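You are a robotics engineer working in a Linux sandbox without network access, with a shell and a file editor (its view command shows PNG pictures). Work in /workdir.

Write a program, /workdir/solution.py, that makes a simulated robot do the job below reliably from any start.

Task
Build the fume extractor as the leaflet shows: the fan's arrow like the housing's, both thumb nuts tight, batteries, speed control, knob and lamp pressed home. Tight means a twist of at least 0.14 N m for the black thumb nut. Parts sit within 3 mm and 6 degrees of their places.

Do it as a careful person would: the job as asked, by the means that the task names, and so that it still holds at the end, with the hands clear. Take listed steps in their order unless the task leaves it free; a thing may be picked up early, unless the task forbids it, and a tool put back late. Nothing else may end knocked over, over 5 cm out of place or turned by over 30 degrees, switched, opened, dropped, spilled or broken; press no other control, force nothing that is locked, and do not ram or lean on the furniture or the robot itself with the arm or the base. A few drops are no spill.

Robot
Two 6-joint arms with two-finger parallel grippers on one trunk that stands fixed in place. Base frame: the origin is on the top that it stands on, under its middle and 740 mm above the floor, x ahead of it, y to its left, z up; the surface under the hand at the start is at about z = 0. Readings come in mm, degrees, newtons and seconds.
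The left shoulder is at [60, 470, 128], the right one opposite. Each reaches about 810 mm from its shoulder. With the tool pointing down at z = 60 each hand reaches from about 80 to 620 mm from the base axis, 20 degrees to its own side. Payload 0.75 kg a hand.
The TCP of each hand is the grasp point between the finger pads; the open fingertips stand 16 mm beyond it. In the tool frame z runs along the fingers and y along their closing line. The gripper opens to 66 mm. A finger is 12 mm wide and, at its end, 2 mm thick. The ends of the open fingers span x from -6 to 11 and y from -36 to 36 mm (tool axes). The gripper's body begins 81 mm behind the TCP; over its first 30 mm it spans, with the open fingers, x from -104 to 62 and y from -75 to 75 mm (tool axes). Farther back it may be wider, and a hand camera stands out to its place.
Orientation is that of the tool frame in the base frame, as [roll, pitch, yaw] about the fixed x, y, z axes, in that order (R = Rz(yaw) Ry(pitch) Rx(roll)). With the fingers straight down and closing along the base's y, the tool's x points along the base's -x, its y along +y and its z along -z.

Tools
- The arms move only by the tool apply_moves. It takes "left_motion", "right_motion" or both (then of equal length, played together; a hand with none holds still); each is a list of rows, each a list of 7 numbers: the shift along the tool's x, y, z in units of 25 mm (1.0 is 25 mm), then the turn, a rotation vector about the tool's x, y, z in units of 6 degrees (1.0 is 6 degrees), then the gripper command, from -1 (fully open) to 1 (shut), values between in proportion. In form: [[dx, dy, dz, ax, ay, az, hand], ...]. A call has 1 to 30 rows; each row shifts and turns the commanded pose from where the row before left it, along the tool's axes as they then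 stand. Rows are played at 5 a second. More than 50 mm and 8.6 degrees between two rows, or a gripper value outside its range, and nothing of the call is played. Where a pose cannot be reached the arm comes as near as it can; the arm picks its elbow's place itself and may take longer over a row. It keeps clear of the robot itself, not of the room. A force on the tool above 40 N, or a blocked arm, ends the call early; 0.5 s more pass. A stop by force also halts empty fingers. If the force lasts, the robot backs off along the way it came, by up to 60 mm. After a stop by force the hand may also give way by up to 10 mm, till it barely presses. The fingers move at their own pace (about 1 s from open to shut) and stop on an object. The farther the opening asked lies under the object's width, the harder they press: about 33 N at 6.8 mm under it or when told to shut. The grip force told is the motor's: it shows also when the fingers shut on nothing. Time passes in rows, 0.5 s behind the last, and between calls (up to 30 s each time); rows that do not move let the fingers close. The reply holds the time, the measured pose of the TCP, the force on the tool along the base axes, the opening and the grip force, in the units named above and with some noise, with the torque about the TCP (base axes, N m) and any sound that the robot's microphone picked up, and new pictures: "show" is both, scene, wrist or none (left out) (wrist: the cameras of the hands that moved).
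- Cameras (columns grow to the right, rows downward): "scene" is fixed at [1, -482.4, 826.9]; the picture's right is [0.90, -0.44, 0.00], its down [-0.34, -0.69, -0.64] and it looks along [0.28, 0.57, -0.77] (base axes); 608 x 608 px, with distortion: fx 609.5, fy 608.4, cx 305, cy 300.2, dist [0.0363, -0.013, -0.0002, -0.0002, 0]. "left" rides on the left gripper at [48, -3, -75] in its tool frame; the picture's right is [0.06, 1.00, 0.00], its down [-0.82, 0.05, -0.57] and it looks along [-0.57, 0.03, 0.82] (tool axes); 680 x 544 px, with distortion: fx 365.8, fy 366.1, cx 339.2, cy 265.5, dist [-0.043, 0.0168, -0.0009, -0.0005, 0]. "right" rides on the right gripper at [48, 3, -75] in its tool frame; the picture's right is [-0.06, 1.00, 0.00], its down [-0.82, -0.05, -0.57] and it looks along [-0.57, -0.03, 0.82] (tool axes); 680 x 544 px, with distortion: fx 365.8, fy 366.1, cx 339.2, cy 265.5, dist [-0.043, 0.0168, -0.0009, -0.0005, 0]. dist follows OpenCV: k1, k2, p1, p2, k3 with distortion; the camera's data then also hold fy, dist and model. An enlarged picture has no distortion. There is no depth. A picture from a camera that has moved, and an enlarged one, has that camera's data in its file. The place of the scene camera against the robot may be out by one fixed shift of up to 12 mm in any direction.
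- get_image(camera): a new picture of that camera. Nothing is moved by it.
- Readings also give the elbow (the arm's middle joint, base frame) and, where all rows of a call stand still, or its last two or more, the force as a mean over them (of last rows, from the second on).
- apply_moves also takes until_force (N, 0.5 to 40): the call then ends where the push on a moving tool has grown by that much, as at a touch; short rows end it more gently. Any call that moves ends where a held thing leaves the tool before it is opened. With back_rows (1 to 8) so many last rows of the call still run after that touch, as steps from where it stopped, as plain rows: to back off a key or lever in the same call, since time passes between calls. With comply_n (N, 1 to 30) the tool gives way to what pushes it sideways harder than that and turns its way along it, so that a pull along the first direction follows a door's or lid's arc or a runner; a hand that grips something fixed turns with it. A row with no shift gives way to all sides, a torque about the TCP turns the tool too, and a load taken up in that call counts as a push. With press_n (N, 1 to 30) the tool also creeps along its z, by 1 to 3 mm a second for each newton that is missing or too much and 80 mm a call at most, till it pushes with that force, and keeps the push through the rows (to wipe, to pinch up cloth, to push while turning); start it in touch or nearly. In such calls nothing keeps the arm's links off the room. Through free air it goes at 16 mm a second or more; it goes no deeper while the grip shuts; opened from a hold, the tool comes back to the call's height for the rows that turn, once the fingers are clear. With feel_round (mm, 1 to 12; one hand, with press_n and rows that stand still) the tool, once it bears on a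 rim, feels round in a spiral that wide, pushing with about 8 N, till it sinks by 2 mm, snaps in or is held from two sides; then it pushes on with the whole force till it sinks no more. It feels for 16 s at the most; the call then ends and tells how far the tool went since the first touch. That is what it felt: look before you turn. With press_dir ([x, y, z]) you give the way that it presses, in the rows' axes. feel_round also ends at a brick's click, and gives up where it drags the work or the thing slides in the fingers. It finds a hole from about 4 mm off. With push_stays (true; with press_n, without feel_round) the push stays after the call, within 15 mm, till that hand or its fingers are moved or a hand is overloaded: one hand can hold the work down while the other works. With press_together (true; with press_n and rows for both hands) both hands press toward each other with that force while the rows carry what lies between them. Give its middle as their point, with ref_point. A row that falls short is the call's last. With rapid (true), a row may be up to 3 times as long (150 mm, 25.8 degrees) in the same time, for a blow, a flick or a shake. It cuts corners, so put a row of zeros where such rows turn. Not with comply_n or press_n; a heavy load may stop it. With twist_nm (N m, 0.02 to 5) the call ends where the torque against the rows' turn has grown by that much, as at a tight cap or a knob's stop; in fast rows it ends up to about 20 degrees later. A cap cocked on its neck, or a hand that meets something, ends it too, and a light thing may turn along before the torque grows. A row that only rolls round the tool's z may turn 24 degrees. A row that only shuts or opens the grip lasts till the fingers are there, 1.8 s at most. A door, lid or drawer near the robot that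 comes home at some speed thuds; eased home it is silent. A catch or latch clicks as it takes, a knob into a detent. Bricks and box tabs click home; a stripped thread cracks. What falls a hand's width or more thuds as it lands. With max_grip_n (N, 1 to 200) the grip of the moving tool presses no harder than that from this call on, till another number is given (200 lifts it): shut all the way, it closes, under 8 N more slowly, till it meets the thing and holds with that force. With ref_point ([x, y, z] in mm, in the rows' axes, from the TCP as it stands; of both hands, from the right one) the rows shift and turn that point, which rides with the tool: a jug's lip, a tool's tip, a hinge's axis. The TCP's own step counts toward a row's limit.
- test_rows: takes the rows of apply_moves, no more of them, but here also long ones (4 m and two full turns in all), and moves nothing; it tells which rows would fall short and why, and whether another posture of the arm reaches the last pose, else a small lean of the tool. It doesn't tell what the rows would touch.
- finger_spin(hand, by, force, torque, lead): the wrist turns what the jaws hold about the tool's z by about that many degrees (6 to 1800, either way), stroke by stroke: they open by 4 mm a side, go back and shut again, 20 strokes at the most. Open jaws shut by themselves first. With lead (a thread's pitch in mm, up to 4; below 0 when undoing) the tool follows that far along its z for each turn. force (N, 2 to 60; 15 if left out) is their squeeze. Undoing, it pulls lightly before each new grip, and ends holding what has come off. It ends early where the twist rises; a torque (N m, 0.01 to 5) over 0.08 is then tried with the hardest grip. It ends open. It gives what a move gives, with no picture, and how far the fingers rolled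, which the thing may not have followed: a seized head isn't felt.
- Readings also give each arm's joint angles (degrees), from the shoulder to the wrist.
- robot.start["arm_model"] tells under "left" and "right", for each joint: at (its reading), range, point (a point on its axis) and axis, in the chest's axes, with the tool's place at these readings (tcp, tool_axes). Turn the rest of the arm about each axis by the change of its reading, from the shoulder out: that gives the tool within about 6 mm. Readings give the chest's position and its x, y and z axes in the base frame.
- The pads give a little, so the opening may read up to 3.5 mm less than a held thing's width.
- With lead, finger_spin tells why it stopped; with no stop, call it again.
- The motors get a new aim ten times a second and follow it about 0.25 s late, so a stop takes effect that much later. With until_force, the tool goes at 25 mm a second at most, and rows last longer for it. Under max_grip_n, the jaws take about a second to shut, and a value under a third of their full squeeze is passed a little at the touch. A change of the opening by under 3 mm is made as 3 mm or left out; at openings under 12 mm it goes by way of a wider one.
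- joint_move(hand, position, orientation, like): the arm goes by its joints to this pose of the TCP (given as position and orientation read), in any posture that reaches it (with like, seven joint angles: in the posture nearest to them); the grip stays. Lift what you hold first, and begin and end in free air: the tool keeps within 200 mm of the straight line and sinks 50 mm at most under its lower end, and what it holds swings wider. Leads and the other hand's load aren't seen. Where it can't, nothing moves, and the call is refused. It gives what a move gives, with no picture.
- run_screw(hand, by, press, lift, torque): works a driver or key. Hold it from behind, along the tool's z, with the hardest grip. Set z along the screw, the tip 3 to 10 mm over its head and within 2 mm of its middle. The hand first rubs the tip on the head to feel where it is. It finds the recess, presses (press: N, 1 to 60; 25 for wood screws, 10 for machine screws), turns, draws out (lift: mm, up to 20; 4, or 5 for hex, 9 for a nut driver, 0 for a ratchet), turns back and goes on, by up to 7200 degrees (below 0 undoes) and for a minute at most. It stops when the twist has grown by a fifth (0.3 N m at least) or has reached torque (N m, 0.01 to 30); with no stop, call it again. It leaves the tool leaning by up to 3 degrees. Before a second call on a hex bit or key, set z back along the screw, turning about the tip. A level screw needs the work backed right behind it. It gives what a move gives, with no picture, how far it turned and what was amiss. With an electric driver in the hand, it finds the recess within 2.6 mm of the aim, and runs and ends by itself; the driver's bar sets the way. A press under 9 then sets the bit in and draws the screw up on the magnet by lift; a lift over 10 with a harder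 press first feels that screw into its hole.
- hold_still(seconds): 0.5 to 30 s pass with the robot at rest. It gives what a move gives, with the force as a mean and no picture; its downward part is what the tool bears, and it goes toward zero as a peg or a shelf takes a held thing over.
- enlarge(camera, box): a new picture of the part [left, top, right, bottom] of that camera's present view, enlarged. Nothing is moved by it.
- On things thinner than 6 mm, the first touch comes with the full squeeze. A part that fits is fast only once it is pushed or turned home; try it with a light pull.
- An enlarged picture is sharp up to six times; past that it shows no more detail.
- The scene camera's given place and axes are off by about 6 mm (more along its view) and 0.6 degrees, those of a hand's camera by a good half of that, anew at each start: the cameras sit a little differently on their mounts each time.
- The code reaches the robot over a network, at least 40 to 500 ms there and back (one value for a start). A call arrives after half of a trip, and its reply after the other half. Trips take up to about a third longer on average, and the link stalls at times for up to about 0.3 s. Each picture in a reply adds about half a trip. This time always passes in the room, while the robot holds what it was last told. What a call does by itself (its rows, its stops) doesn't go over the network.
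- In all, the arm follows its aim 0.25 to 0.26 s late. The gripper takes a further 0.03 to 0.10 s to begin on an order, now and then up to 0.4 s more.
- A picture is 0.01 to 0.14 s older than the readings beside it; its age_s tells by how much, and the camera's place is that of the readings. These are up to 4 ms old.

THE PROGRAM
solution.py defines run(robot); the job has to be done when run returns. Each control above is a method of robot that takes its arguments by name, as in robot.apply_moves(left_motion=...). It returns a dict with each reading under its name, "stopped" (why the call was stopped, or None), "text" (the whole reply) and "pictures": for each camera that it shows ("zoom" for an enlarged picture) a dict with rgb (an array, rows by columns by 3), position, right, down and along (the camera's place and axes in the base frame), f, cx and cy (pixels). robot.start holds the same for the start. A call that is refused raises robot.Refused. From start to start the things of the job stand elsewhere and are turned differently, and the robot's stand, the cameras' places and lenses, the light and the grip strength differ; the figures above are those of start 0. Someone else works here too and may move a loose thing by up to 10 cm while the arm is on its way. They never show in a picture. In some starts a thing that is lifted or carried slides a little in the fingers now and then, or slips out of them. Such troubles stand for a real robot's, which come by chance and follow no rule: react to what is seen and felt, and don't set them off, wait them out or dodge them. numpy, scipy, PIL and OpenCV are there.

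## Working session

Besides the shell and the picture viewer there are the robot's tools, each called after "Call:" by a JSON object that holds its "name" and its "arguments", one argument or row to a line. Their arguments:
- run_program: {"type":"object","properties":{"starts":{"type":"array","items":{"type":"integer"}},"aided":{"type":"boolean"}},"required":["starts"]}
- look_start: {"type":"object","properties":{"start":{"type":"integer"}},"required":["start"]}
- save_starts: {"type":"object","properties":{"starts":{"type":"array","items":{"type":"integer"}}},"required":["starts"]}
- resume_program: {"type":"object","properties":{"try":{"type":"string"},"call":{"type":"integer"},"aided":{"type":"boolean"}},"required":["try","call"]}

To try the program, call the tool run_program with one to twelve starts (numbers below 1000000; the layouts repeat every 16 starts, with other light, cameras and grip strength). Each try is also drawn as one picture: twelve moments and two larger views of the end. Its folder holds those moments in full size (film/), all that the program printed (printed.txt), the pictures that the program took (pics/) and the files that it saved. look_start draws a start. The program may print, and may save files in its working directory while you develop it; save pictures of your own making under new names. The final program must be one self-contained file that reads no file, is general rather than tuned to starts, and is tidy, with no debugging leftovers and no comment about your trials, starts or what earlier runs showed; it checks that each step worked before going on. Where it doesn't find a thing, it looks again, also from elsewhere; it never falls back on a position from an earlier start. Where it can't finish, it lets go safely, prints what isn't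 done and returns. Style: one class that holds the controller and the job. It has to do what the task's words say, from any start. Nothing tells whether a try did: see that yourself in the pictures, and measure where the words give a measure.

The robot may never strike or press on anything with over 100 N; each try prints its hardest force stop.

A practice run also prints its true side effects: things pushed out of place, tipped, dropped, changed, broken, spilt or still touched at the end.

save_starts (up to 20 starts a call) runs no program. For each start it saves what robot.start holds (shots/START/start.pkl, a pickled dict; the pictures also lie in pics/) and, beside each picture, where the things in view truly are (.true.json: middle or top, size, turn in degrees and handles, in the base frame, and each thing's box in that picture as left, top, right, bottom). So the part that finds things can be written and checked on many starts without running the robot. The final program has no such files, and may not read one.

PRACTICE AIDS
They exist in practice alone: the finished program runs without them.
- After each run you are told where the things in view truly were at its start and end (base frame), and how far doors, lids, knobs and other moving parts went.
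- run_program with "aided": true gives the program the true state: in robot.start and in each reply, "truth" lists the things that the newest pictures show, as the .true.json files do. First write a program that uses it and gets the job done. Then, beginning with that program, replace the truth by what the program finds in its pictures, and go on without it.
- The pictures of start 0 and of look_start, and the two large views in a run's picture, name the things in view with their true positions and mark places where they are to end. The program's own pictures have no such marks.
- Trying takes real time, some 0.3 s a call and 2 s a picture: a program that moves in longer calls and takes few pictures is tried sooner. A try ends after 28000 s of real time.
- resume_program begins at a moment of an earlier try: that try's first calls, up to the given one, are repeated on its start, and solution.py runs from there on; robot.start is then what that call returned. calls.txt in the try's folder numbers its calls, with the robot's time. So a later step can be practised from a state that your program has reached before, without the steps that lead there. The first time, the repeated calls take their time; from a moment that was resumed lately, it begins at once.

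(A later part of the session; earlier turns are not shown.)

Call:
{"name": "run_program", "arguments": {
  "starts": [97,99,100,101,102,103,104,105,110,111]
}}

```text
start 97: the program ran to its end; ended at 1637 s after 761 calls; force stops 0; side effects: none; picture: runs/026_start97/film.png
truly, at the start (base frame, mm): intake grille middle [278.0, 377.0, 59.0], turned -90.0 degrees; fleece filter middle [278.0, 332.0, 59.0], turned -90.0 degrees; pleated filter middle [278.0, 284.0, 59.0], turned -90.0 degrees; carbon filter middle [278.0, 232.0, 59.0], turned -90.0 degrees; extractor fan middle [153.0, 283.0, 40.0], turned -124.0 degrees; intake grille middle [393.0, 377.0, 59.0], turned -90.0 degrees; extractor lid middle [403.0, 257.0, 30.0], turned -90.0 degrees; black thumb nut middle [410.0, -237.0, 14.0], turned 123.0 degrees; slide-in battery middle [476.0, -59.0, 20.0], turned 153.0 degrees; black thumb nut middle [270.0, -142.0, 14.0], turned -26.0 degrees; slide-in battery middle [218.0, -302.0, 18.0], turned 95.0 degrees; speed control middle [207.0, -215.0, 21.0], turned -76.0 degrees; speed knob middle [415.0, -79.0, 16.0], turned -25.0 degrees; pilot lamp middle [401.0, -295.0, 16.0], turned -173.0 degrees; extractor housing middle [306.0, 22.0, 67.0], turned -90.0 degrees; extractor work board middle [338.0, 32.0, 13.0], turned -90.0 degrees
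truly, at the end (base frame, mm): intake grille middle [333.0, -33.0, 61.0], turned -90.0 degrees; extractor fan middle [333.0, -5.0, 54.0], turned -90.0 degrees; extractor lid middle [332.0, 23.0, 116.0], turned -90.0 degrees; black thumb nut middle [377.0, 23.0, 120.0], turned 137.0 degrees; slide-in battery middle [255.0, 94.0, 53.0], turned 90.0 degrees; black thumb nut middle [288.0, 23.0, 120.0], turned -46.0 degrees; slide-in battery middle [255.0, 53.0, 53.0], turned 90.0 degrees; speed control middle [255.0, 1.0, 39.0], turned 90.0 degrees; speed knob middle [255.0, 1.0, 56.0], turned -171.0 degrees; pilot lamp middle [255.0, -47.0, 46.0], turned 122.0 degrees; blue work t-shirt middle [351.0, -477.0, 44.0], its own corners (two of the hem, then the upper outer ends) [[342.0, -383.0, 3.0], [370.0, -488.0, 2.0], [221.0, -396.0, 12.0], [410.0, -408.0, 1.0]], the middle of its top edge [318.0, -587.0, 5.0], 12% lying open
knob: the knob is not where it was
The fume extractor is built.

start 99: the program ran to its end; ended at 1705 s after 758 calls; force stops 0; side effects: none; picture: runs/026_start99/film.png
truly, at the start (base frame, mm): intake grille middle [278.0, 377.0, 59.0], turned -90.0 degrees; fleece filter middle [278.0, 332.0, 59.0], turned -90.0 degrees; pleated filter middle [278.0, 284.0, 59.0], turned -90.0 degrees; carbon filter middle [278.0, 232.0, 59.0], turned -90.0 degrees; extractor fan middle [147.0, 65.0, 40.0], turned -52.0 degrees; intake grille middle [393.0, 377.0, 59.0], turned -90.0 degrees; extractor lid middle [403.0, 257.0, 30.0], turned -90.0 degrees; black thumb nut middle [246.0, -164.0, 14.0], turned 91.0 degrees; slide-in battery middle [470.0, -9.0, 18.0], turned -11.0 degrees; black thumb nut middle [379.0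, -238.0, 14.0], turned 142.0 degrees; slide-in battery middle [342.0, -333.0, 18.0], turned 165.0 degrees; speed control middle [138.0, -134.0, 13.0], turned -61.0 degrees; speed knob middle [457.0, -139.0, 16.0], turned -133.0 degrees; pilot lamp middle [225.0, -218.0, 16.0], turned -165.0 degrees; extractor housing middle [306.0, 22.0, 67.0], turned -90.0 degrees; extractor work board middle [338.0, 32.0, 13.0], turned -90.0 degrees
truly, at the end (base frame, mm): intake grille middle [332.0, -33.0, 61.0], turned 90.0 degrees; extractor lid middle [333.0, 22.0, 116.0], turned -90.0 degrees; black thumb nut middle [288.0, 23.0, 120.0], turned 73.0 degrees; slide-in battery middle [254.0, 94.0, 53.0], turned 90.0 degrees; black thumb nut middle [377.0, 22.0, 120.0], turned 104.0 degrees; slide-in battery middle [254.0, 53.0, 53.0], turned -90.0 degrees; speed control middle [254.0, 1.0, 39.0], turned 89.0 degrees; speed knob middle [254.0, 1.0, 56.0], turned 3.0 degrees; pilot lamp middle [254.0, -47.0, 46.0], turned 142.0 degrees; blue work t-shirt middle [351.0, -477.0, 44.0], its own corners (two of the hem, then the upper outer ends) [[343.0, -383.0, 3.0], [370.0, -488.0, 2.0], [222.0, -396.0, 12.0], [410.0, -408.0, 1.0]], the middle of its top edge [319.0, -587.0, 5.0], 12% lying open
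grille: the grille slipped out of the fingers
The fume extractor is built.

start 100: the program ran to its end; ended at 1957 s after 794 calls; force stops 0; side effects: none; picture: runs/026_start100/film.png
truly, at the start (base frame, mm): intake grille middle [278.0, 377.0, 59.0], turned -90.0 degrees; fleece filter middle [278.0, 332.0, 59.0], turned -90.0 degrees; pleated filter middle [278.0, 284.0, 59.0], turned -90.0 degrees; carbon filter middle [278.0, 232.0, 59.0], turned -90.0 degrees; extractor fan middle [125.0, 178.0, 13.0], turned -5.0 degrees; intake grille middle [393.0, 377.0, 59.0], turned -90.0 degrees; extractor lid middle [403.0, 257.0, 30.0], turned -90.0 degrees; black thumb nut middle [209.0, -157.0, 14.0], turned 21.0 degrees; slide-in battery middle [451.0, 87.0, 18.0], turned 5.0 degrees; black thumb nut middle [378.0, -305.0, 14.0], turned 83.0 degrees; slide-in battery middle [157.0, -113.0, 10.0], turned 93.0 degrees; speed control middle [129.0, -42.0, 13.0], turned 102.0 degrees; speed knob middle [452.0, -33.0, 16.0], turned 31.0 degrees; extractor housing middle [306.0, 22.0, 67.0], turned -90.0 degrees; extractor work board middle [338.0, 32.0, 13.0], turned -90.0 degrees; leaflet middle [607.0, 140.0, 133.0], turned -91.0 degrees
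truly, at the end (base frame, mm): extractor lid middle [334.0, 21.0, 116.0], turned -90.0 degrees; black thumb nut middle [289.0, 22.0, 120.0], turned -5.0 degrees; slide-in battery middle [256.0, 94.0, 53.0], turned 90.0 degrees; black thumb nut middle [378.0, 22.0, 120.0], turned 152.0 degrees; slide-in battery middle [256.0, 52.0, 53.0], turned 90.0 degrees; speed control middle [256.0, 0.0, 39.0], turned 90.0 degrees; speed knob middle [256.0, 0.0, 56.0], turned -80.0 degrees; pilot lamp middle [256.0, -48.0, 46.0], turned 142.0 degrees; blue work t-shirt middle [351.0, -477.0, 44.0], its own corners (two of the hem, then the upper outer ends) [[343.0, -383.0, 3.0], [370.0, -488.0, 2.0], [222.0, -396.0, 12.0], [410.0, -408.0, 1.0]], the middle of its top edge [319.0, -587.0, 5.0], 12% lying open
The fume extractor is built.

start 101: the program ran to its end; ended at 1938 s after 824 calls; force stops 0; side effects: none; picture: runs/026_start101/film.png
truly, at the start (base frame, mm): intake grille middle [278.0, 377.0, 59.0], turned -90.0 degrees; fleece filter middle [278.0, 332.0, 59.0], turned -90.0 degrees; pleated filter middle [278.0, 284.0, 59.0], turned -90.0 degrees; carbon filter middle [278.0, 232.0, 59.0], turned -90.0 degrees; extractor fan middle [153.0, 159.0, 40.0], turned 134.0 degrees; intake grille middle [393.0, 377.0, 59.0], turned -90.0 degrees; extractor lid middle [403.0, 257.0, 30.0], turned -90.0 degrees; black thumb nut middle [203.0, -262.0, 14.0], turned 129.0 degrees; slide-in battery middle [425.0, -45.0, 18.0], turned -118.0 degrees; black thumb nut middle [280.0, -112.0, 14.0], turned 32.0 degrees; slide-in battery middle [189.0, -196.0, 17.0], turned -180.0 degrees; speed control middle [281.0, -316.0, 21.0], turned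 43.0 degrees; speed knob middle [411.0, 88.0, 16.0], turned 29.0 degrees; pilot lamp middle [199.0, -122.0, 16.0], turned -147.0 degrees; blue work t-shirt middle [351.0, -477.0, 44.0], its own corners (two of the hem, then the upper outer ends) [[342.0, -383.0, 3.0], [370.0, -488.0, 2.0], [221.0, -396.0, 12.0], [410.0, -408.0, 1.0]], the middle of its top edge [318.0, -587.0, 5.0], 12% lying open; extractor housing middle [306.0, 22.0, 67.0], turned -90.0 degrees
truly, at the end (base frame, mm): fleece filter middle [334.0, 61.0, 61.0], turned -90.0 degrees; intake grille middle [333.0, 78.0, 61.0], turned -90.0 degrees; extractor lid middle [333.0, 22.0, 116.0], turned -90.0 degrees; black thumb nut middle [289.0, 23.0, 120.0], turned 121.0 degrees; slide-in battery middle [256.0, 95.0, 53.0], turned 90.0 degrees; black thumb nut middle [378.0, 22.0, 120.0], turned 2.0 degrees; slide-in battery middle [256.0, 53.0, 53.0], turned -90.0 degrees; speed control middle [255.0, 1.0, 39.0], turned 89.0 degrees; speed knob middle [255.0, 1.0, 56.0], turned 165.0 degrees; pilot lamp middle [255.0, -47.0, 46.0], turned -66.0 degrees; blue work t-shirt middle [351.0, -477.0, 44.0], its own corners (two of the hem, then the upper outer ends) [[342.0, -383.0, 3.0], [370.0, -488.0, 2.0], [221.0, -396.0, 12.0], [410.0, -408.0, 1.0]], the middle of its top edge [318.0, -587.0, 5.0], 12% lying open
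pleated filter: the pleated filter slipped out of the fingers
battery: the battery did not stay where it was put
The fume extractor is built.

start 102: the program ran to its end; ended at 1655 s after 738 calls; force stops 0; side effects: none; picture: runs/026_start102/film.png
truly, at the start (base frame, mm): intake grille middle [278.0, 377.0, 59.0], turned -90.0 degrees; fleece filter middle [278.0, 332.0, 59.0], turned -90.0 degrees; pleated filter middle [278.0, 284.0, 59.0], turned -90.0 degrees; carbon filter middle [278.0, 232.0, 59.0], turned -90.0 degrees; extractor fan middle [169.0, 198.0, 40.0], turned 3.0 degrees; intake grille middle [393.0, 377.0, 59.0], turned -90.0 degrees; extractor lid middle [403.0, 257.0, 30.0], turned -90.0 degrees; black thumb nut middle [292.0, -188.0, 14.0], turned 115.0 degrees; slide-in battery middle [428.0, 121.0, 18.0], turned -12.0 degrees; black thumb nut middle [362.0, -282.0, 14.0], turned 46.0 degrees; slide-in battery middle [145.0, -76.0, 10.0], turned -100.0 degrees; speed control middle [181.0, -222.0, 17.0], turned -44.0 degrees; speed knob middle [460.0, -174.0, 16.0], turned -98.0 degrees; pilot lamp middle [155.0, -136.0, 8.0], turned 150.0 degrees; extractor housing middle [306.0, 22.0, 67.0], turned -90.0 degrees; extractor work board middle [338.0, 32.0, 13.0], turned -90.0 degrees
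truly, at the end (base frame, mm): extractor lid middle [332.0, 22.0, 116.0], turned -90.0 degrees; black thumb nut middle [377.0, 23.0, 120.0], turned 144.0 degrees; slide-in battery middle [255.0, 94.0, 54.0], turned 90.0 degrees; black thumb nut middle [288.0, 22.0, 120.0], turned 42.0 degrees; slide-in battery middle [254.0, 52.0, 54.0], turned -90.0 degrees; speed control middle [255.0, 0.0, 39.0], turned 90.0 degrees; speed knob middle [255.0, 0.0, 56.0], turned 45.0 degrees; pilot lamp middle [255.0, -48.0, 46.0], turned 162.0 degrees; blue work t-shirt middle [351.0, -477.0, 44.0], its own corners (two of the hem, then the upper outer ends) [[343.0, -383.0, 3.0], [370.0, -488.0, 2.0], [222.0, -396.0, 12.0], [410.0, -408.0, 1.0]], the middle of its top edge [319.0, -587.0, 5.0], 12% lying open
The fume extractor is built.

start 103: the program ran to its end; ended at 1708 s after 750 calls; force stops 0; side effects: none; picture: runs/026_start103/film.png
truly, at the start (base frame, mm): intake grille middle [278.0, 377.0, 59.0], turned -90.0 degrees; fleece filter middle [278.0, 332.0, 59.0], turned -90.0 degrees; pleated filter middle [278.0, 284.0, 59.0], turned -90.0 degrees; carbon filter middle [278.0, 232.0, 59.0], turned -90.0 degrees; extractor fan middle [147.0, 198.0, 13.0], turned 97.0 degrees; intake grille middle [393.0, 377.0, 59.0], turned -90.0 degrees; extractor lid middle [403.0, 257.0, 30.0], turned -90.0 degrees; black thumb nut middle [226.0, -285.0, 14.0], turned -66.0 degrees; slide-in battery middle [419.0, -21.0, 18.0], turned -110.0 degrees; black thumb nut middle [126.0, -161.0, 6.0], turned 33.0 degrees; slide-in battery middle [335.0, -313.0, 18.0], turned 105.0 degrees; speed control middle [282.0, -169.0, 21.0], turned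 89.0 degrees; speed knob middle [407.0, -101.0, 16.0], turned 118.0 degrees; pilot lamp middle [213.0, -230.0, 16.0], turned -132.0 degrees; blue work t-shirt middle [351.0, -477.0, 44.0], its own corners (two of the hem, then the upper outer ends) [[342.0, -383.0, 3.0], [370.0, -488.0, 2.0], [221.0, -396.0, 12.0], [410.0, -408.0, 1.0]], the middle of its top edge [318.0, -587.0, 5.0], 12% lying open; extractor housing middle [306.0, 22.0, 67.0], turned -90.0 degrees
truly, at the end (base frame, mm): intake grille middle [333.0, -33.0, 61.0], turned -89.0 degrees; extractor lid middle [333.0, 22.0, 116.0], turned -89.0 degrees; black thumb nut middle [288.0, 22.0, 120.0], turned -90.0 degrees; slide-in battery middle [254.0, 52.0, 53.0], turned 91.0 degrees; black thumb nut middle [377.0, 23.0, 120.0], turned -71.0 degrees; slide-in battery middle [254.0, 93.0, 53.0], turned 91.0 degrees; speed control middle [255.0, 0.0, 39.0], turned 91.0 degrees; speed knob middle [255.0, 0.0, 56.0], turned -142.0 degrees; pilot lamp middle [255.0, -48.0, 46.0], turned 157.0 degrees; blue work t-shirt middle [350.0, -477.0, 44.0], its own corners (two of the hem, then the upper outer ends) [[342.0, -383.0, 3.0], [370.0, -488.0, 2.0], [221.0, -396.0, 12.0], [410.0, -408.0, 1.0]], the middle of its top edge [318.0, -587.0, 5.0], 12% lying open
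The fume extractor is built.

start 104: the program ran to its end; ended at 1815 s after 828 calls; force stops 0; side effects: none; picture: runs/026_start104/film.png
truly, at the start (base frame, mm): intake grille middle [278.0, 377.0, 59.0], turned -90.0 degrees; fleece filter middle [278.0, 332.0, 59.0], turned -90.0 degrees; pleated filter middle [278.0, 284.0, 59.0], turned -90.0 degrees; carbon filter middle [278.0, 232.0, 59.0], turned -90.0 degrees; extractor fan middle [184.0, 125.0, 40.0], turned 1.0 degrees; intake grille middle [393.0, 377.0, 59.0], turned -90.0 degrees; extractor lid middle [403.0, 257.0, 30.0], turned -90.0 degrees; black thumb nut middle [308.0, -212.0, 14.0], turned 79.0 degrees; slide-in battery middle [295.0, -123.0, 18.0], turned -158.0 degrees; black thumb nut middle [425.0, -237.0, 14.0], turned 20.0 degrees; slide-in battery middle [285.0, -319.0, 18.0], turned 2.0 degrees; speed control middle [382.0, -262.0, 21.0], turned 144.0 degrees; speed knob middle [500.0, -180.0, 10.0], turned 87.0 degrees; pilot lamp middle [200.0, -20.0, 16.0], turned 160.0 degrees; extractor housing middle [306.0, 22.0, 67.0], turned -90.0 degrees; extractor work board middle [338.0, 32.0, 13.0], turned -90.0 degrees
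truly, at the end (base frame, mm): fleece filter middle [332.0, 60.0, 61.0], turned -89.0 degrees; intake grille middle [333.0, 77.0, 61.0], turned -89.0 degrees; extractor lid middle [334.0, 21.0, 116.0], turned -89.0 degrees; black thumb nut middle [289.0, 21.0, 120.0], turned 73.0 degrees; slide-in battery middle [255.0, 51.0, 54.0], turned 91.0 degrees; black thumb nut middle [378.0, 22.0, 120.0], turned 31.0 degrees; slide-in battery middle [255.0, 93.0, 53.0], turned 90.0 degrees; speed control middle [255.0, -1.0, 39.0], turned 91.0 degrees; speed knob middle [255.0, -1.0, 56.0], turned 16.0 degrees; pilot lamp middle [256.0, -49.0, 46.0], turned 149.0 degrees; blue work t-shirt middle [351.0, -477.0, 44.0], its own corners (two of the hem, then the upper outer ends) [[343.0, -383.0, 3.0], [370.0, -488.0, 2.0], [222.0, -396.0, 12.0], [410.0, -408.0, 1.0]], the middle of its top edge [319.0, -587.0, 5.0], 12% lying open
The fume extractor is built.

start 105: the program ran to its end; ended at 1687 s after 803 calls; force stops 0; side effects: none; picture: runs/026_start105/film.png
truly, at the start (base frame, mm): intake grille middle [278.0, 377.0, 59.0], turned -90.0 degrees; fleece filter middle [278.0, 332.0, 59.0], turned -90.0 degrees; pleated filter middle [278.0, 284.0, 59.0], turned -90.0 degrees; carbon filter middle [278.0, 232.0, 59.0], turned -90.0 degrees; extractor fan middle [149.0, 282.0, 40.0], turned 89.0 degrees; intake grille middle [393.0, 377.0, 59.0], turned -90.0 degrees; extractor lid middle [442.0, 259.0, 30.0], turned 84.0 degrees; black thumb nut middle [311.0, -233.0, 14.0], turned -114.0 degrees; slide-in battery middle [417.0, 76.0, 18.0], turned 97.0 degrees; black thumb nut middle [275.0, -299.0, 14.0], turned -61.0 degrees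; slide-in battery middle [237.0, -98.0, 18.0], turned 179.0 degrees; speed control middle [349.0, -338.0, 21.0], turned 116.0 degrees; speed knob middle [459.0, -65.0, 16.0], turned 166.0 degrees; pilot lamp middle [410.0, -290.0, 16.0], turned -85.0 degrees; extractor housing middle [306.0, 22.0, 67.0], turned -90.0 degrees; extractor work board middle [338.0, 32.0, 13.0], turned -90.0 degrees
truly, at the end (base frame, mm): intake grille middle [332.0, 76.0, 61.0], turned -90.0 degrees; extractor lid middle [332.0, 22.0, 116.0], turned 89.0 degrees; black thumb nut middle [377.0, 22.0, 120.0], turned 172.0 degrees; slide-in battery middle [254.0, 94.0, 53.0], turned 90.0 degrees; black thumb nut middle [288.0, 22.0, 120.0], turned -65.0 degrees; slide-in battery middle [254.0, 52.0, 53.0], turned -90.0 degrees; speed control middle [254.0, 0.0, 39.0], turned 90.0 degrees; speed knob middle [254.0, 0.0, 56.0], turned 145.0 degrees; pilot lamp middle [254.0, -48.0, 46.0], turned 39.0 degrees; blue work t-shirt middle [350.0, -477.0, 44.0], its own corners (two of the hem, then the upper outer ends) [[342.0, -383.0, 3.0], [370.0, -488.0, 2.0], [221.0, -396.0, 12.0], [410.0, -408.0, 1.0]], the middle of its top edge [318.0, -587.0, 5.0], 12% lying open
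lamp: the lamp is not where it was
The fume extractor is built.

start 110: the program ran to its end; ended at 2075 s after 837 calls; force stops 0; side effects: none; picture: runs/026_start110/film.png
truly, at the start (base frame, mm): intake grille middle [278.0, 377.0, 59.0], turned -90.0 degrees; fleece filter middle [278.0, 332.0, 59.0], turned -90.0 degrees; pleated filter middle [278.0, 284.0, 59.0], turned -90.0 degrees; carbon filter middle [278.0, 232.0, 59.0], turned -90.0 degrees; extractor fan middle [178.0, 326.0, 40.0], turned 1.0 degrees; intake grille middle [393.0, 377.0, 59.0], turned -90.0 degrees; extractor lid middle [403.0, 257.0, 30.0], turned -90.0 degrees; black thumb nut middle [96.0, -9.0, 6.0], turned -46.0 degrees; slide-in battery middle [451.0, -60.0, 18.0], turned 7.0 degrees; black thumb nut middle [372.0, -268.0, 14.0], turned 111.0 degrees; slide-in battery middle [339.0, -338.0, 18.0], turned -118.0 degrees; speed control middle [229.0, -309.0, 21.0], turned 52.0 degrees; speed knob middle [436.0, -156.0, 16.0], turned 72.0 degrees; pilot lamp middle [237.0, -224.0, 16.0], turned 152.0 degrees; extractor housing middle [306.0, 22.0, 67.0], turned -90.0 degrees; extractor work board middle [338.0, 32.0, 13.0], turned -90.0 degrees
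truly, at the end (base frame, mm): fleece filter middle [332.0, 59.0, 61.0], turned -89.0 degrees; intake grille middle [332.0, 77.0, 61.0], turned -89.0 degrees; extractor lid middle [332.0, 22.0, 116.0], turned -89.0 degrees; black thumb nut middle [288.0, 21.0, 120.0], turned 166.0 degrees; slide-in battery middle [254.0, 93.0, 53.0], turned 91.0 degrees; black thumb nut middle [377.0, 22.0, 120.0], turned 134.0 degrees; slide-in battery middle [254.0, 51.0, 53.0], turned 91.0 degrees; speed control middle [255.0, -1.0, 39.0], turned -90.0 degrees; speed knob middle [255.0, -1.0, 56.0], turned -151.0 degrees; pilot lamp middle [256.0, -49.0, 46.0], turned 156.0 degrees; blue work t-shirt middle [351.0, -477.0, 44.0], its own corners (two of the hem, then the upper outer ends) [[342.0, -383.0, 3.0], [370.0, -488.0, 2.0], [221.0, -396.0, 12.0], [410.0, -408.0, 1.0]], the middle of its top edge [318.0, -587.0, 5.0], 12% lying open
thumb nut: the fingers do not get to the thumb nut
The fume extractor is built.

start 111: the program ran to its end; ended at 1847 s after 779 calls; force stops 0; side effects: none; picture: runs/026_start111/film.png
truly, at the start (base frame, mm): intake grille middle [278.0, 327.0, 59.0], turned -90.0 degrees; fleece filter middle [278.0, 282.0, 59.0], turned -90.0 degrees; pleated filter middle [278.0, 234.0, 59.0], turned -90.0 degrees; carbon filter middle [278.0, 182.0, 59.0], turned -90.0 degrees; extractor fan middle [169.0, 135.0, 40.0], turned 159.0 degrees; intake grille middle [393.0, 327.0, 59.0], turned -90.0 degrees; extractor lid middle [403.0, 239.0, 30.0], turned 15.0 degrees; black thumb nut middle [306.0, -282.0, 14.0], turned -4.0 degrees; slide-in battery middle [465.0, -54.0, 18.0], turned -57.0 degrees; black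 thumb nut middle [374.0, -348.0, 14.0], turned -114.0 degrees; slide-in battery middle [428.0, -262.0, 18.0], turned -92.0 degrees; speed control middle [294.0, -378.0, 21.0], turned 126.0 degrees; speed knob middle [336.0, -214.0, 16.0], turned -65.0 degrees; pilot lamp middle [265.0, -279.0, 16.0], turned 165.0 degrees; extractor housing middle [306.0, -28.0, 67.0], turned -90.0 degrees; extractor work board middle [338.0, -18.0, 13.0], turned -90.0 degrees
truly, at the end (base frame, mm): intake grille middle [332.0, -83.0, 61.0], turned -91.0 degrees; fleece filter middle [333.0, 10.0, 61.0], turned -91.0 degrees; extractor fan middle [332.0, -56.0, 54.0], turned -90.0 degrees; intake grille middle [334.0, 27.0, 61.0], turned -91.0 degrees; extractor lid middle [333.0, -27.0, 116.0], turned -91.0 degrees; black thumb nut middle [289.0, -27.0, 120.0], turned -18.0 degrees; slide-in battery middle [256.0, 45.0, 53.0], turned 89.0 degrees; black thumb nut middle [378.0, -28.0, 120.0], turned -100.0 degrees; slide-in battery middle [256.0, 3.0, 53.0], turned -91.0 degrees; speed control middle [255.0, -49.0, 39.0], turned 89.0 degrees; speed knob middle [255.0, -49.0, 56.0], turned 71.0 degrees; pilot lamp middle [255.0, -97.0, 46.0], turned -167.0 degrees; blue work t-shirt middle [351.0, -527.0, 44.0], its own corners (two of the hem, then the upper outer ends) [[343.0, -433.0, 3.0], [370.0, -538.0, 2.0], [222.0, -446.0, 12.0], [410.0, -458.0, 1.0]], the middle of its top edge [319.0, -637.0, 5.0], 12% lying open
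battery: the battery is not where it was
knob: the knob does not go home
The fume extractor is built.
```

```bash
cd /workdir && cmp solution.py keep/final026.py && echo same && python3 tools/duct.py 026; ls runs | grep 026
```

```text
same
026_start100
026_start101
026_start102
026_start103
026_start104
026_start105
026_start110
026_start111
026_start97
026_start99
```

View /tmp/a.png

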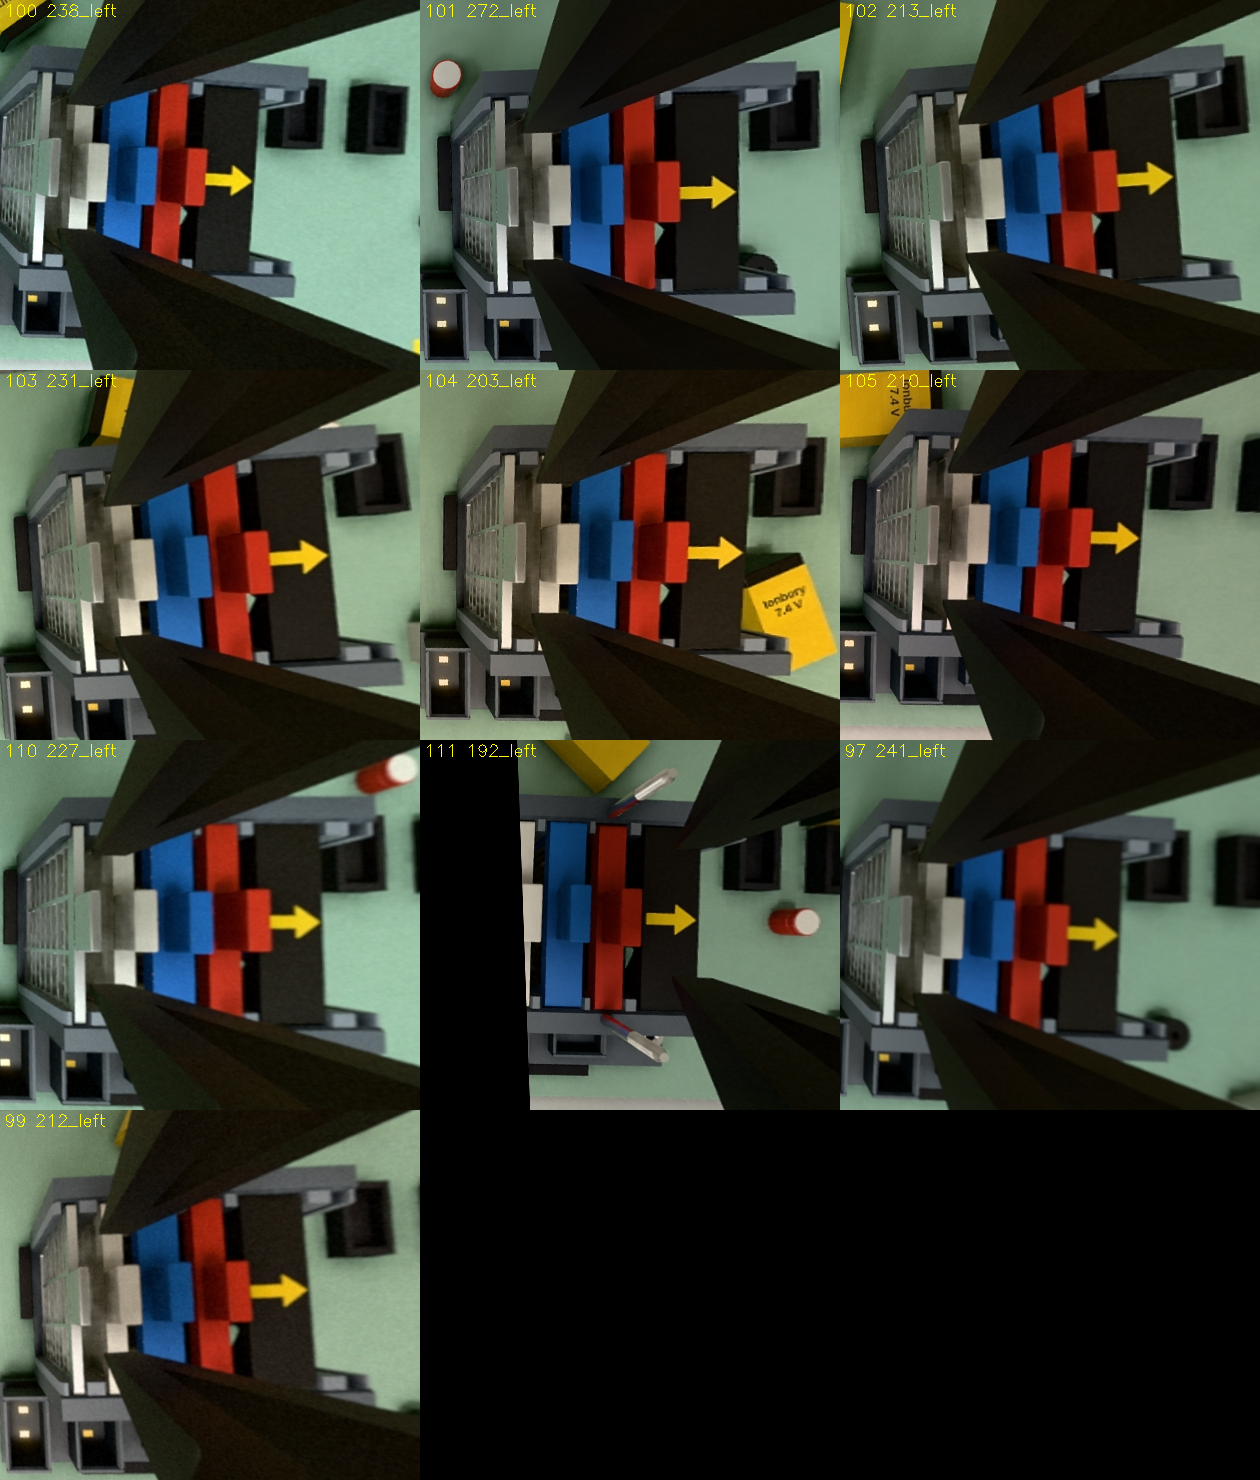

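```bash
cd /workdir && cat tools/duct.py; ls runs/026_start99; for d in runs/026_*; do echo "== $d"; cat $d/printed.txt | tail -8; done; wc -l solution.py; grep -n "open(\|pickle\|np.load\|imwrite\|truth" solution.py
```

```text
# montage of the filled duct before the lid goes on: python3 tools/duct.py NNN
import sys,glob,json,cv2,numpy as np
tiles=[]
for d in sorted(glob.glob(f'/workdir/runs/{sys.argv[1]}_start*')):
    s=int(d.split('start')[-1]);y0=-28 if s%16==15 else 22;best=(-1,None)
    for f in sorted(glob.glob(d+'/pics/*_[lr]*.png')):
        c=json.load(open(f[:-4]+'.json'));R=np.array([c['right'],c['down'],c['along']]);e=np.array(c['position'])
        g=np.stack(np.meshgrid(np.linspace(85,-85,420),np.linspace(75,-75,370)),-1)
        P=np.dstack([333+g[...,1],y0+g[...,0],np.full(g.shape[:2],94.)]);L=(P-e)@R.T
        if L[...,2].min()<20 or np.linalg.norm(e-[333,y0,94])>330: continue
        uv=(L[...,:2]/L[...,2:]*c['f']+[c['cx'],c['cy']]).astype(np.float32)
        im=cv2.remap(cv2.imread(f),uv,None,cv2.INTER_LINEAR);h,sa,v=cv2.split(cv2.cvtColor(im,cv2.COLOR_BGR2HSV))
        m=lambda a,b:((h>=a)&(h<=b)&(sa>130)&(v>60))[70:300,40:380].sum()
        score=min(m(19,31)/500,m(98,118)/5000,(m(0,5)+m(172,180))/3500,1)*(m(8,16)<1500)
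        score+=int(f.split('/')[-1].split('_')[0])*1e-3*(score>.45)
        if score>best[0]: best=(score,cv2.putText(im,f'{s} {f.split("/")[-1][:-4]}',(4,16),0,.55,(0,255,255),1))
    tiles.append(best[1])
tiles+=[0*tiles[0]]*(-len(tiles)%3)
cv2.imwrite('/tmp/a.png',np.vstack([np.hstack(tiles[i:i+3]) for i in range(0,len(tiles),3)]))
calls.txt
film
film.png
pics
printed.txt
solution.py
== runs/026_start100
The fume extractor is built.
== runs/026_start101
pleated filter: the pleated filter slipped out of the fingers
battery: the battery did not stay where it was put
The fume extractor is built.
== runs/026_start102
The fume extractor is built.
== runs/026_start103
The fume extractor is built.
== runs/026_start104
The fume extractor is built.
== runs/026_start105
lamp: the lamp is not where it was
The fume extractor is built.
== runs/026_start110
thumb nut: the fingers do not get to the thumb nut
The fume extractor is built.
== runs/026_start111
battery: the battery is not where it was
knob: the knob does not go home
The fume extractor is built.
== runs/026_start97
knob: the knob is not where it was
The fume extractor is built.
== runs/026_start99
grille: the grille slipped out of the fingers
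The fume extractor is built.
2280 solution.py
```

View /workdir/runs/026_start111/film.png

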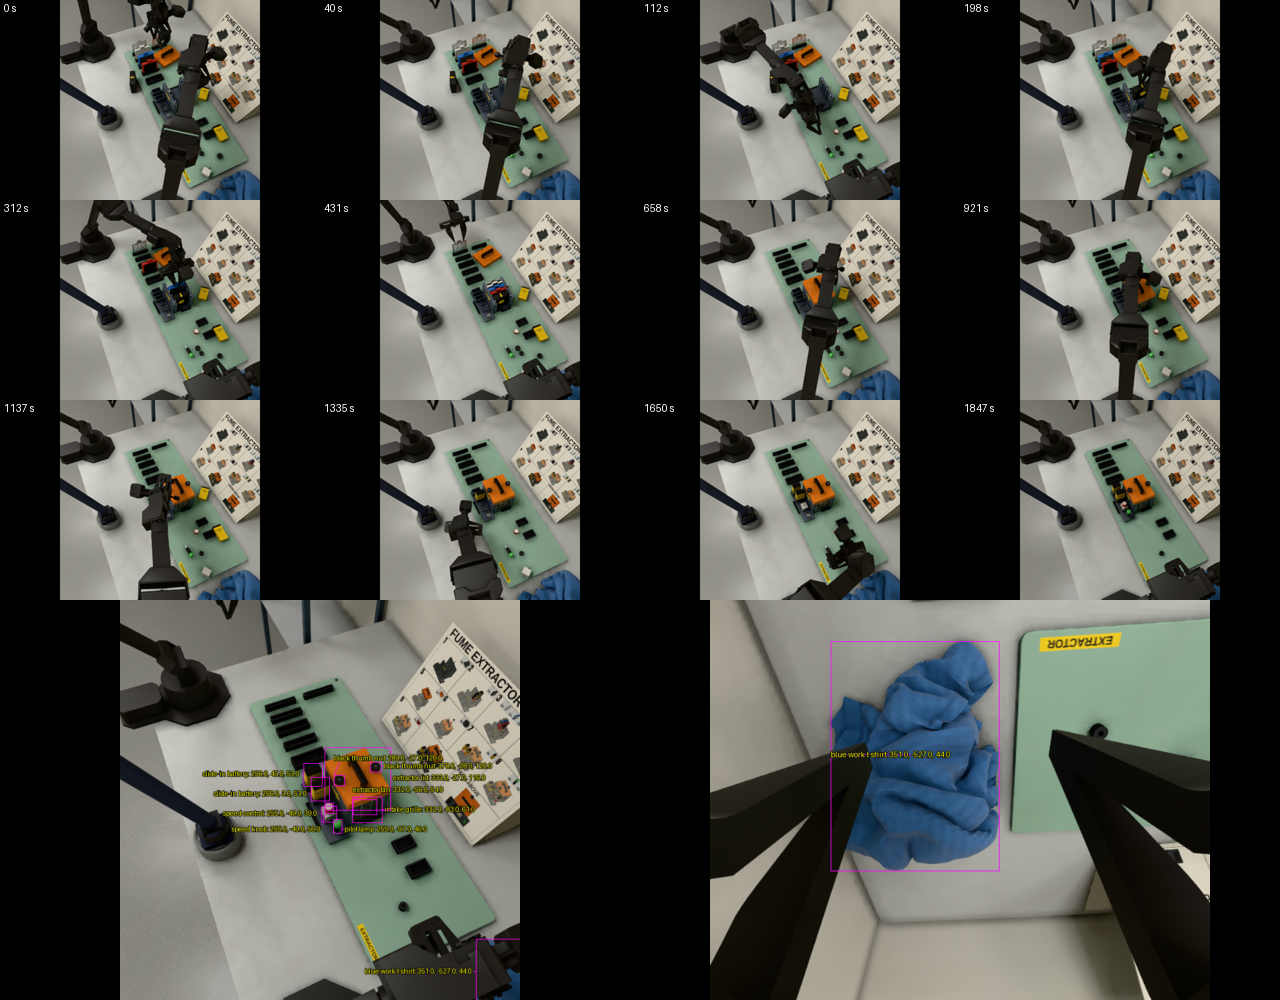

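View /workdir/runs/026_start101/film.png

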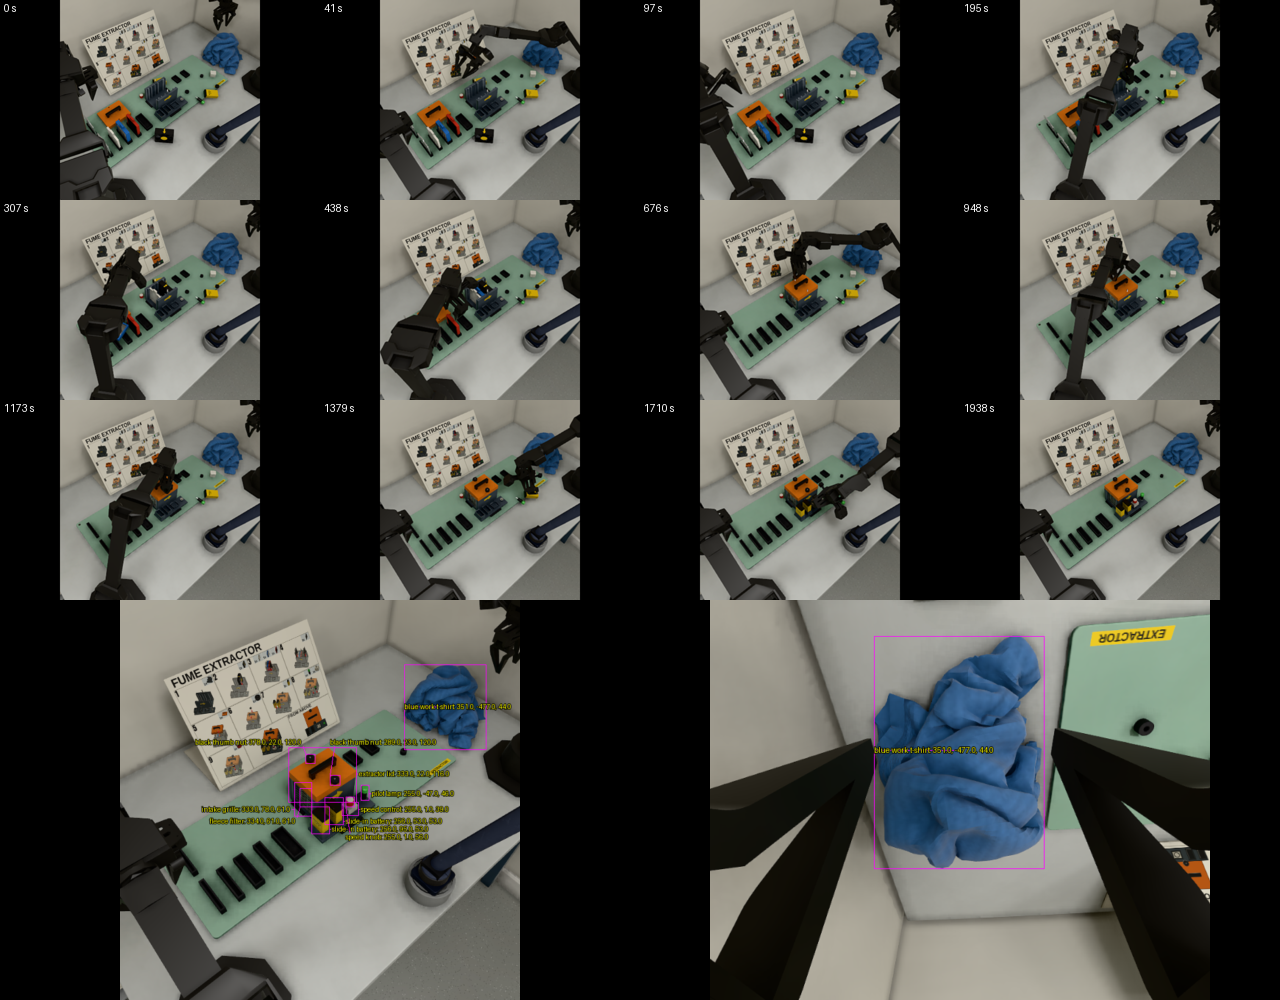

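```bash
cd /workdir && for d in runs/026_*; do echo "== $d"; cmp $d/solution.py solution.py; grep -n -i "spin" $d/calls.txt | cut -c1-220 | tail -6; done; grep -n "^class \|^def \|^import\|^from" solution.py | head -60
```

```text
== runs/026_start100
== runs/026_start101
== runs/026_start102
== runs/026_start103
== runs/026_start104
== runs/026_start105
== runs/026_start110
== runs/026_start111
== runs/026_start97
== runs/026_start99
2:import contextlib
3:import functools
4:import itertools
5:from types import SimpleNamespace as Record
7:import cv2
8:import numpy as np
9:from scipy import ndimage
10:from scipy.spatial.transform import Rotation
18:def unit(v):
22:def turn(vector):
26:def turn_vector(rotation):
30:def pose(place=(0, 0, 0), rotation=None):
38:def turned(vector):
42:def inverse(a):
46:def carry(a, points):
50:def shifted(a, by):
54:def nudged(a, step, pivot=None):
61:def difference(a, b, pivot=None):
68:def angle_between(a, b):
72:def swing(a, b):
91:def rectangle(x0, x1, y0, y1, z):
95:def circle(radius, z, x=0.0, y=0.0, count=36):
100:def loft(rings, tone, traced=True):
126:def box(x0, x1, y0, y1, z0, z1, tone, traced=True):
130:def block(levels, tone, x=0.0, y=0.0):
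135:def lathe(levels, tone, x=0.0, y=0.0, traced=True):
140:def mark(outline, normal, tone):
149:def moved(piece, a):
157:def shape(pieces, spacing=2.0):
178:def ray_hits(form, origin, rays):
190:def cast(bodies, origin, rays):
221:def arrow(length, where):
228:def pocket(y, half_x, half_y, top):
237:def bench_pieces():
249:def housing_pieces():
267:def site_shape(housing):
275:def finger_section(z, opening):
282:def finger_shape(opening):
292:def gripper_points(opening):
311:def spins(step, axis=Z):
315:def pinch(point, axis, width, cost=0.0, pad=PAD):
322:def touches(point):
328:def make_kind(name, pieces, tone, grasps, twins, entry, stands, lies=(), leans=(), lookalikes=None, detail=None):
353:def plate(name, thickness, tone, medium=None, bars=None):
366:def grille_bars():
373:def fan_kind():
436:def make_view(picture):
449:def distort(view, flat):
458:def project(view, points):
463:def rays_through(view, pixels):
471:def in_picture(view, pixels, margin=0.0):
475:def sampled(picture, pixels):
479:def trace(view, form, where, others=(), limit=900):
520:def doubled(normals):
525:def backdrop_of(view, bodies):
536:def edge_peaks(view, edges, reach):
554:def edge_jacobian(view, points, normals, pivot):
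562:def fit(views, form, where, spread, others=(), prior=None, pivot=None, reaches=(6, 3), limit=900):
601:def slope_maps(view):
612:def directions(normals):
```

```bash
cd /workdir && grep -n "^class \|^def run" solution.py; grep -n "twist_nm\|finger_spin" solution.py; head -5 runs/026_start110/calls.txt; cut -d' ' -f1-8 runs/026_start110/calls.txt | awk '{print $2,$3,$4}' | tr -d '0-9.' | sort | uniq -c | sort -rn | head; grep -n "twist" runs/026_start110/calls.txt | tail -5 | cut -c1-250
```

```text
1165:class Trouble(Exception):
1169:class Lost(Trouble):
1177:class Builder:
2279:def run(robot):
2131:                stopped = tight = self.stroke(arm, axis, 42 - STROKE, 2.0, press=bearing, twist_nm=TWIST + 0.03)
2134:                stopped = self.stroke(arm, axis, STROKE, press=bearing, twist_nm=TWIST)
2136:            if tight or self.stroke(arm, axis, -STROKE, twist_nm=TWIST):
1 1.9 s joint_move
2 4.7 s apply_moves
3 5.8 s joint_move
4 7.8 s apply_moves
5 8.9 s apply_moves
    785  s apply_moves
     52  s joint_move
```

```bash
cd /workdir && n=$(grep -n "twist_nm" solution.py | head -1 | cut -d: -f1); grep -n "def .*\(nut\|screw\|tight\)" solution.py; s=$(grep -n "def .*\(screw\|tight\)" solution.py | head -1 | cut -d: -f1); sed -n "$s,$((s+95))p" solution.py
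```

```text
2107:    def tighten(self, part, step):
    def tighten(self, part, step):
        """Turns a nut down its stud stroke by stroke, till a fresh grip finds it tight from the start."""
        upright = pose((0, 0, 5.0), turn(180 * Y))
        tools = np.array([[self.seat(step) @ upright @ spin @ pose(-NUT_GRIP)] for spin in spins(30)])
        plan = self.easiest(tools, 36.0, self.maps(part))
        if not plan:
            raise Trouble("there is no room to turn the thumb nut")
        arm, grip, stopped, tight = plan.arm, TURNING_GRIP, False, False
        upright = upright @ turned(-Z * self.joints_for(arm, self.seat(step) @ upright @ pose(-NUT_GRIP))[5])
        first = upright @ turned(-STROKE * Z) @ pose(-NUT_GRIP)
        arm.opening = 38.0
        self.approach(arm, self.seat(step) @ first, 24 * Z)
        self.look(arm)
        axis, tool = self.seat(step) @ upright, self.seat(step) @ first
        self.settle(arm, shifted(tool, 18 * Z), within=1.2, tries=3)
        self.glide(arm, tool, 6.0)
        for _ in range(20):
            if self.settle(arm, tool, axis[:3, 3], within=1.1, tries=4) > 3.5:
                raise Trouble("the fingers do not get to the thumb nut")
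            self.set_opening(arm, 0, max_grip_n=grip)
            if abs(arm.width - 20.5) > 2.5:
                raise Lost("the thumb nut is not on its stud", part)
            bearing = np.tile(np.r_[-3 * Z, 0, 0, 0], (30, 1))
            if stopped:
                stopped = tight = self.stroke(arm, axis, 42 - STROKE, 2.0, press=bearing, twist_nm=TWIST + 0.03)
                grip += 4
            else:
                stopped = self.stroke(arm, axis, STROKE, press=bearing, twist_nm=TWIST)
            self.set_opening(arm, 38.0, max_grip_n=200)
            if tight or self.stroke(arm, axis, -STROKE, twist_nm=TWIST):
                break
            arm.aim = None
        self.lift(arm, 30.0)
        if not tight or self.gauge(part, step, []) > 2.4:
            raise Trouble("the thumb nut is not tight")

    # ------------------------------------------------------------ the job

    @staticmethod
    def in_guides(part, seat):
        miss = difference(nearest_twin(part.kind, part.pose, seat), seat)
        return np.linalg.norm(miss[:2]) < 4 and -4 < miss[2] < part.kind.entry - 2 and np.linalg.norm(miss[3:]) < 10

    def carry_out(self, move):
        """Picks a part up and seats it or sets it down; returns a view of the result."""
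        self.pick(move)
        (self.insert if move.seating else self.put_down)(move.arm, move.goal)
        return self.look(move.arm)

    def next_move(self, parts, step, aside=False):
        """The easiest move for one of some parts; None if a part has been slid to a better place instead."""
        moves = [move for move in (self.plan(part, step, aside) for part in parts) if move]
        move = min(moves, key=lambda move: move.cost, default=None)
        part = move.part if move else parts[0]
        if (move is None or move.doubtful) and self.shove(part, STEPS[:step] if aside else ()):
            return None
        if move is None:
            raise Lost(f"the {part.kind.name} lies where it can't be grasped", part)
        return move

    def advance(self, step):
        """Does the next thing that a step of the leaflet needs; tells whether the step is done."""
        kind, seat = STEPS[step][0], self.seat(step)
        parts = [part for part in self.parts if part.kind is kind and not part.fitted]
        if all(part.pose is None for part in parts):
            self.recover(parts[0], seat)
        parts, views = [part for part in parts if part.pose is not None], []
        if kind is FAN and abs(parts[0].pose[2, 1]) > 0.8:
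            self.stand_up(parts[0])
            return False
        if kind is FAN:
            self.read_arrow(parts[0])
        part = next((part for part in parts if self.in_guides(part, seat)), None)
        if part is None:
            move = self.next_move(parts, step)
            if move is None:
                return False
            part, views = move.part, [self.carry_out(move)]
            if not move.seating:
                self.confirm(part, views)
                return False
        height = self.gauge(part, step, views)
        if kind is FAN:
            self.read_arrow(part, views)
            if not self.in_guides(part, seat):
                raise Trouble("the fan's arrow points the wrong way")
        if kind is NUT:
            self.tighten(part, step)
        else:
            self.press_home(part, step, height)
        part.fitted = True
        return True

    def confirm(self, part, views):
        """Measures where a part has come to rest that was set down."""
        result = locate(views, part.kind, levelled(part.kind, part.pose), self.bodies(part), (10, 6, 3))
```

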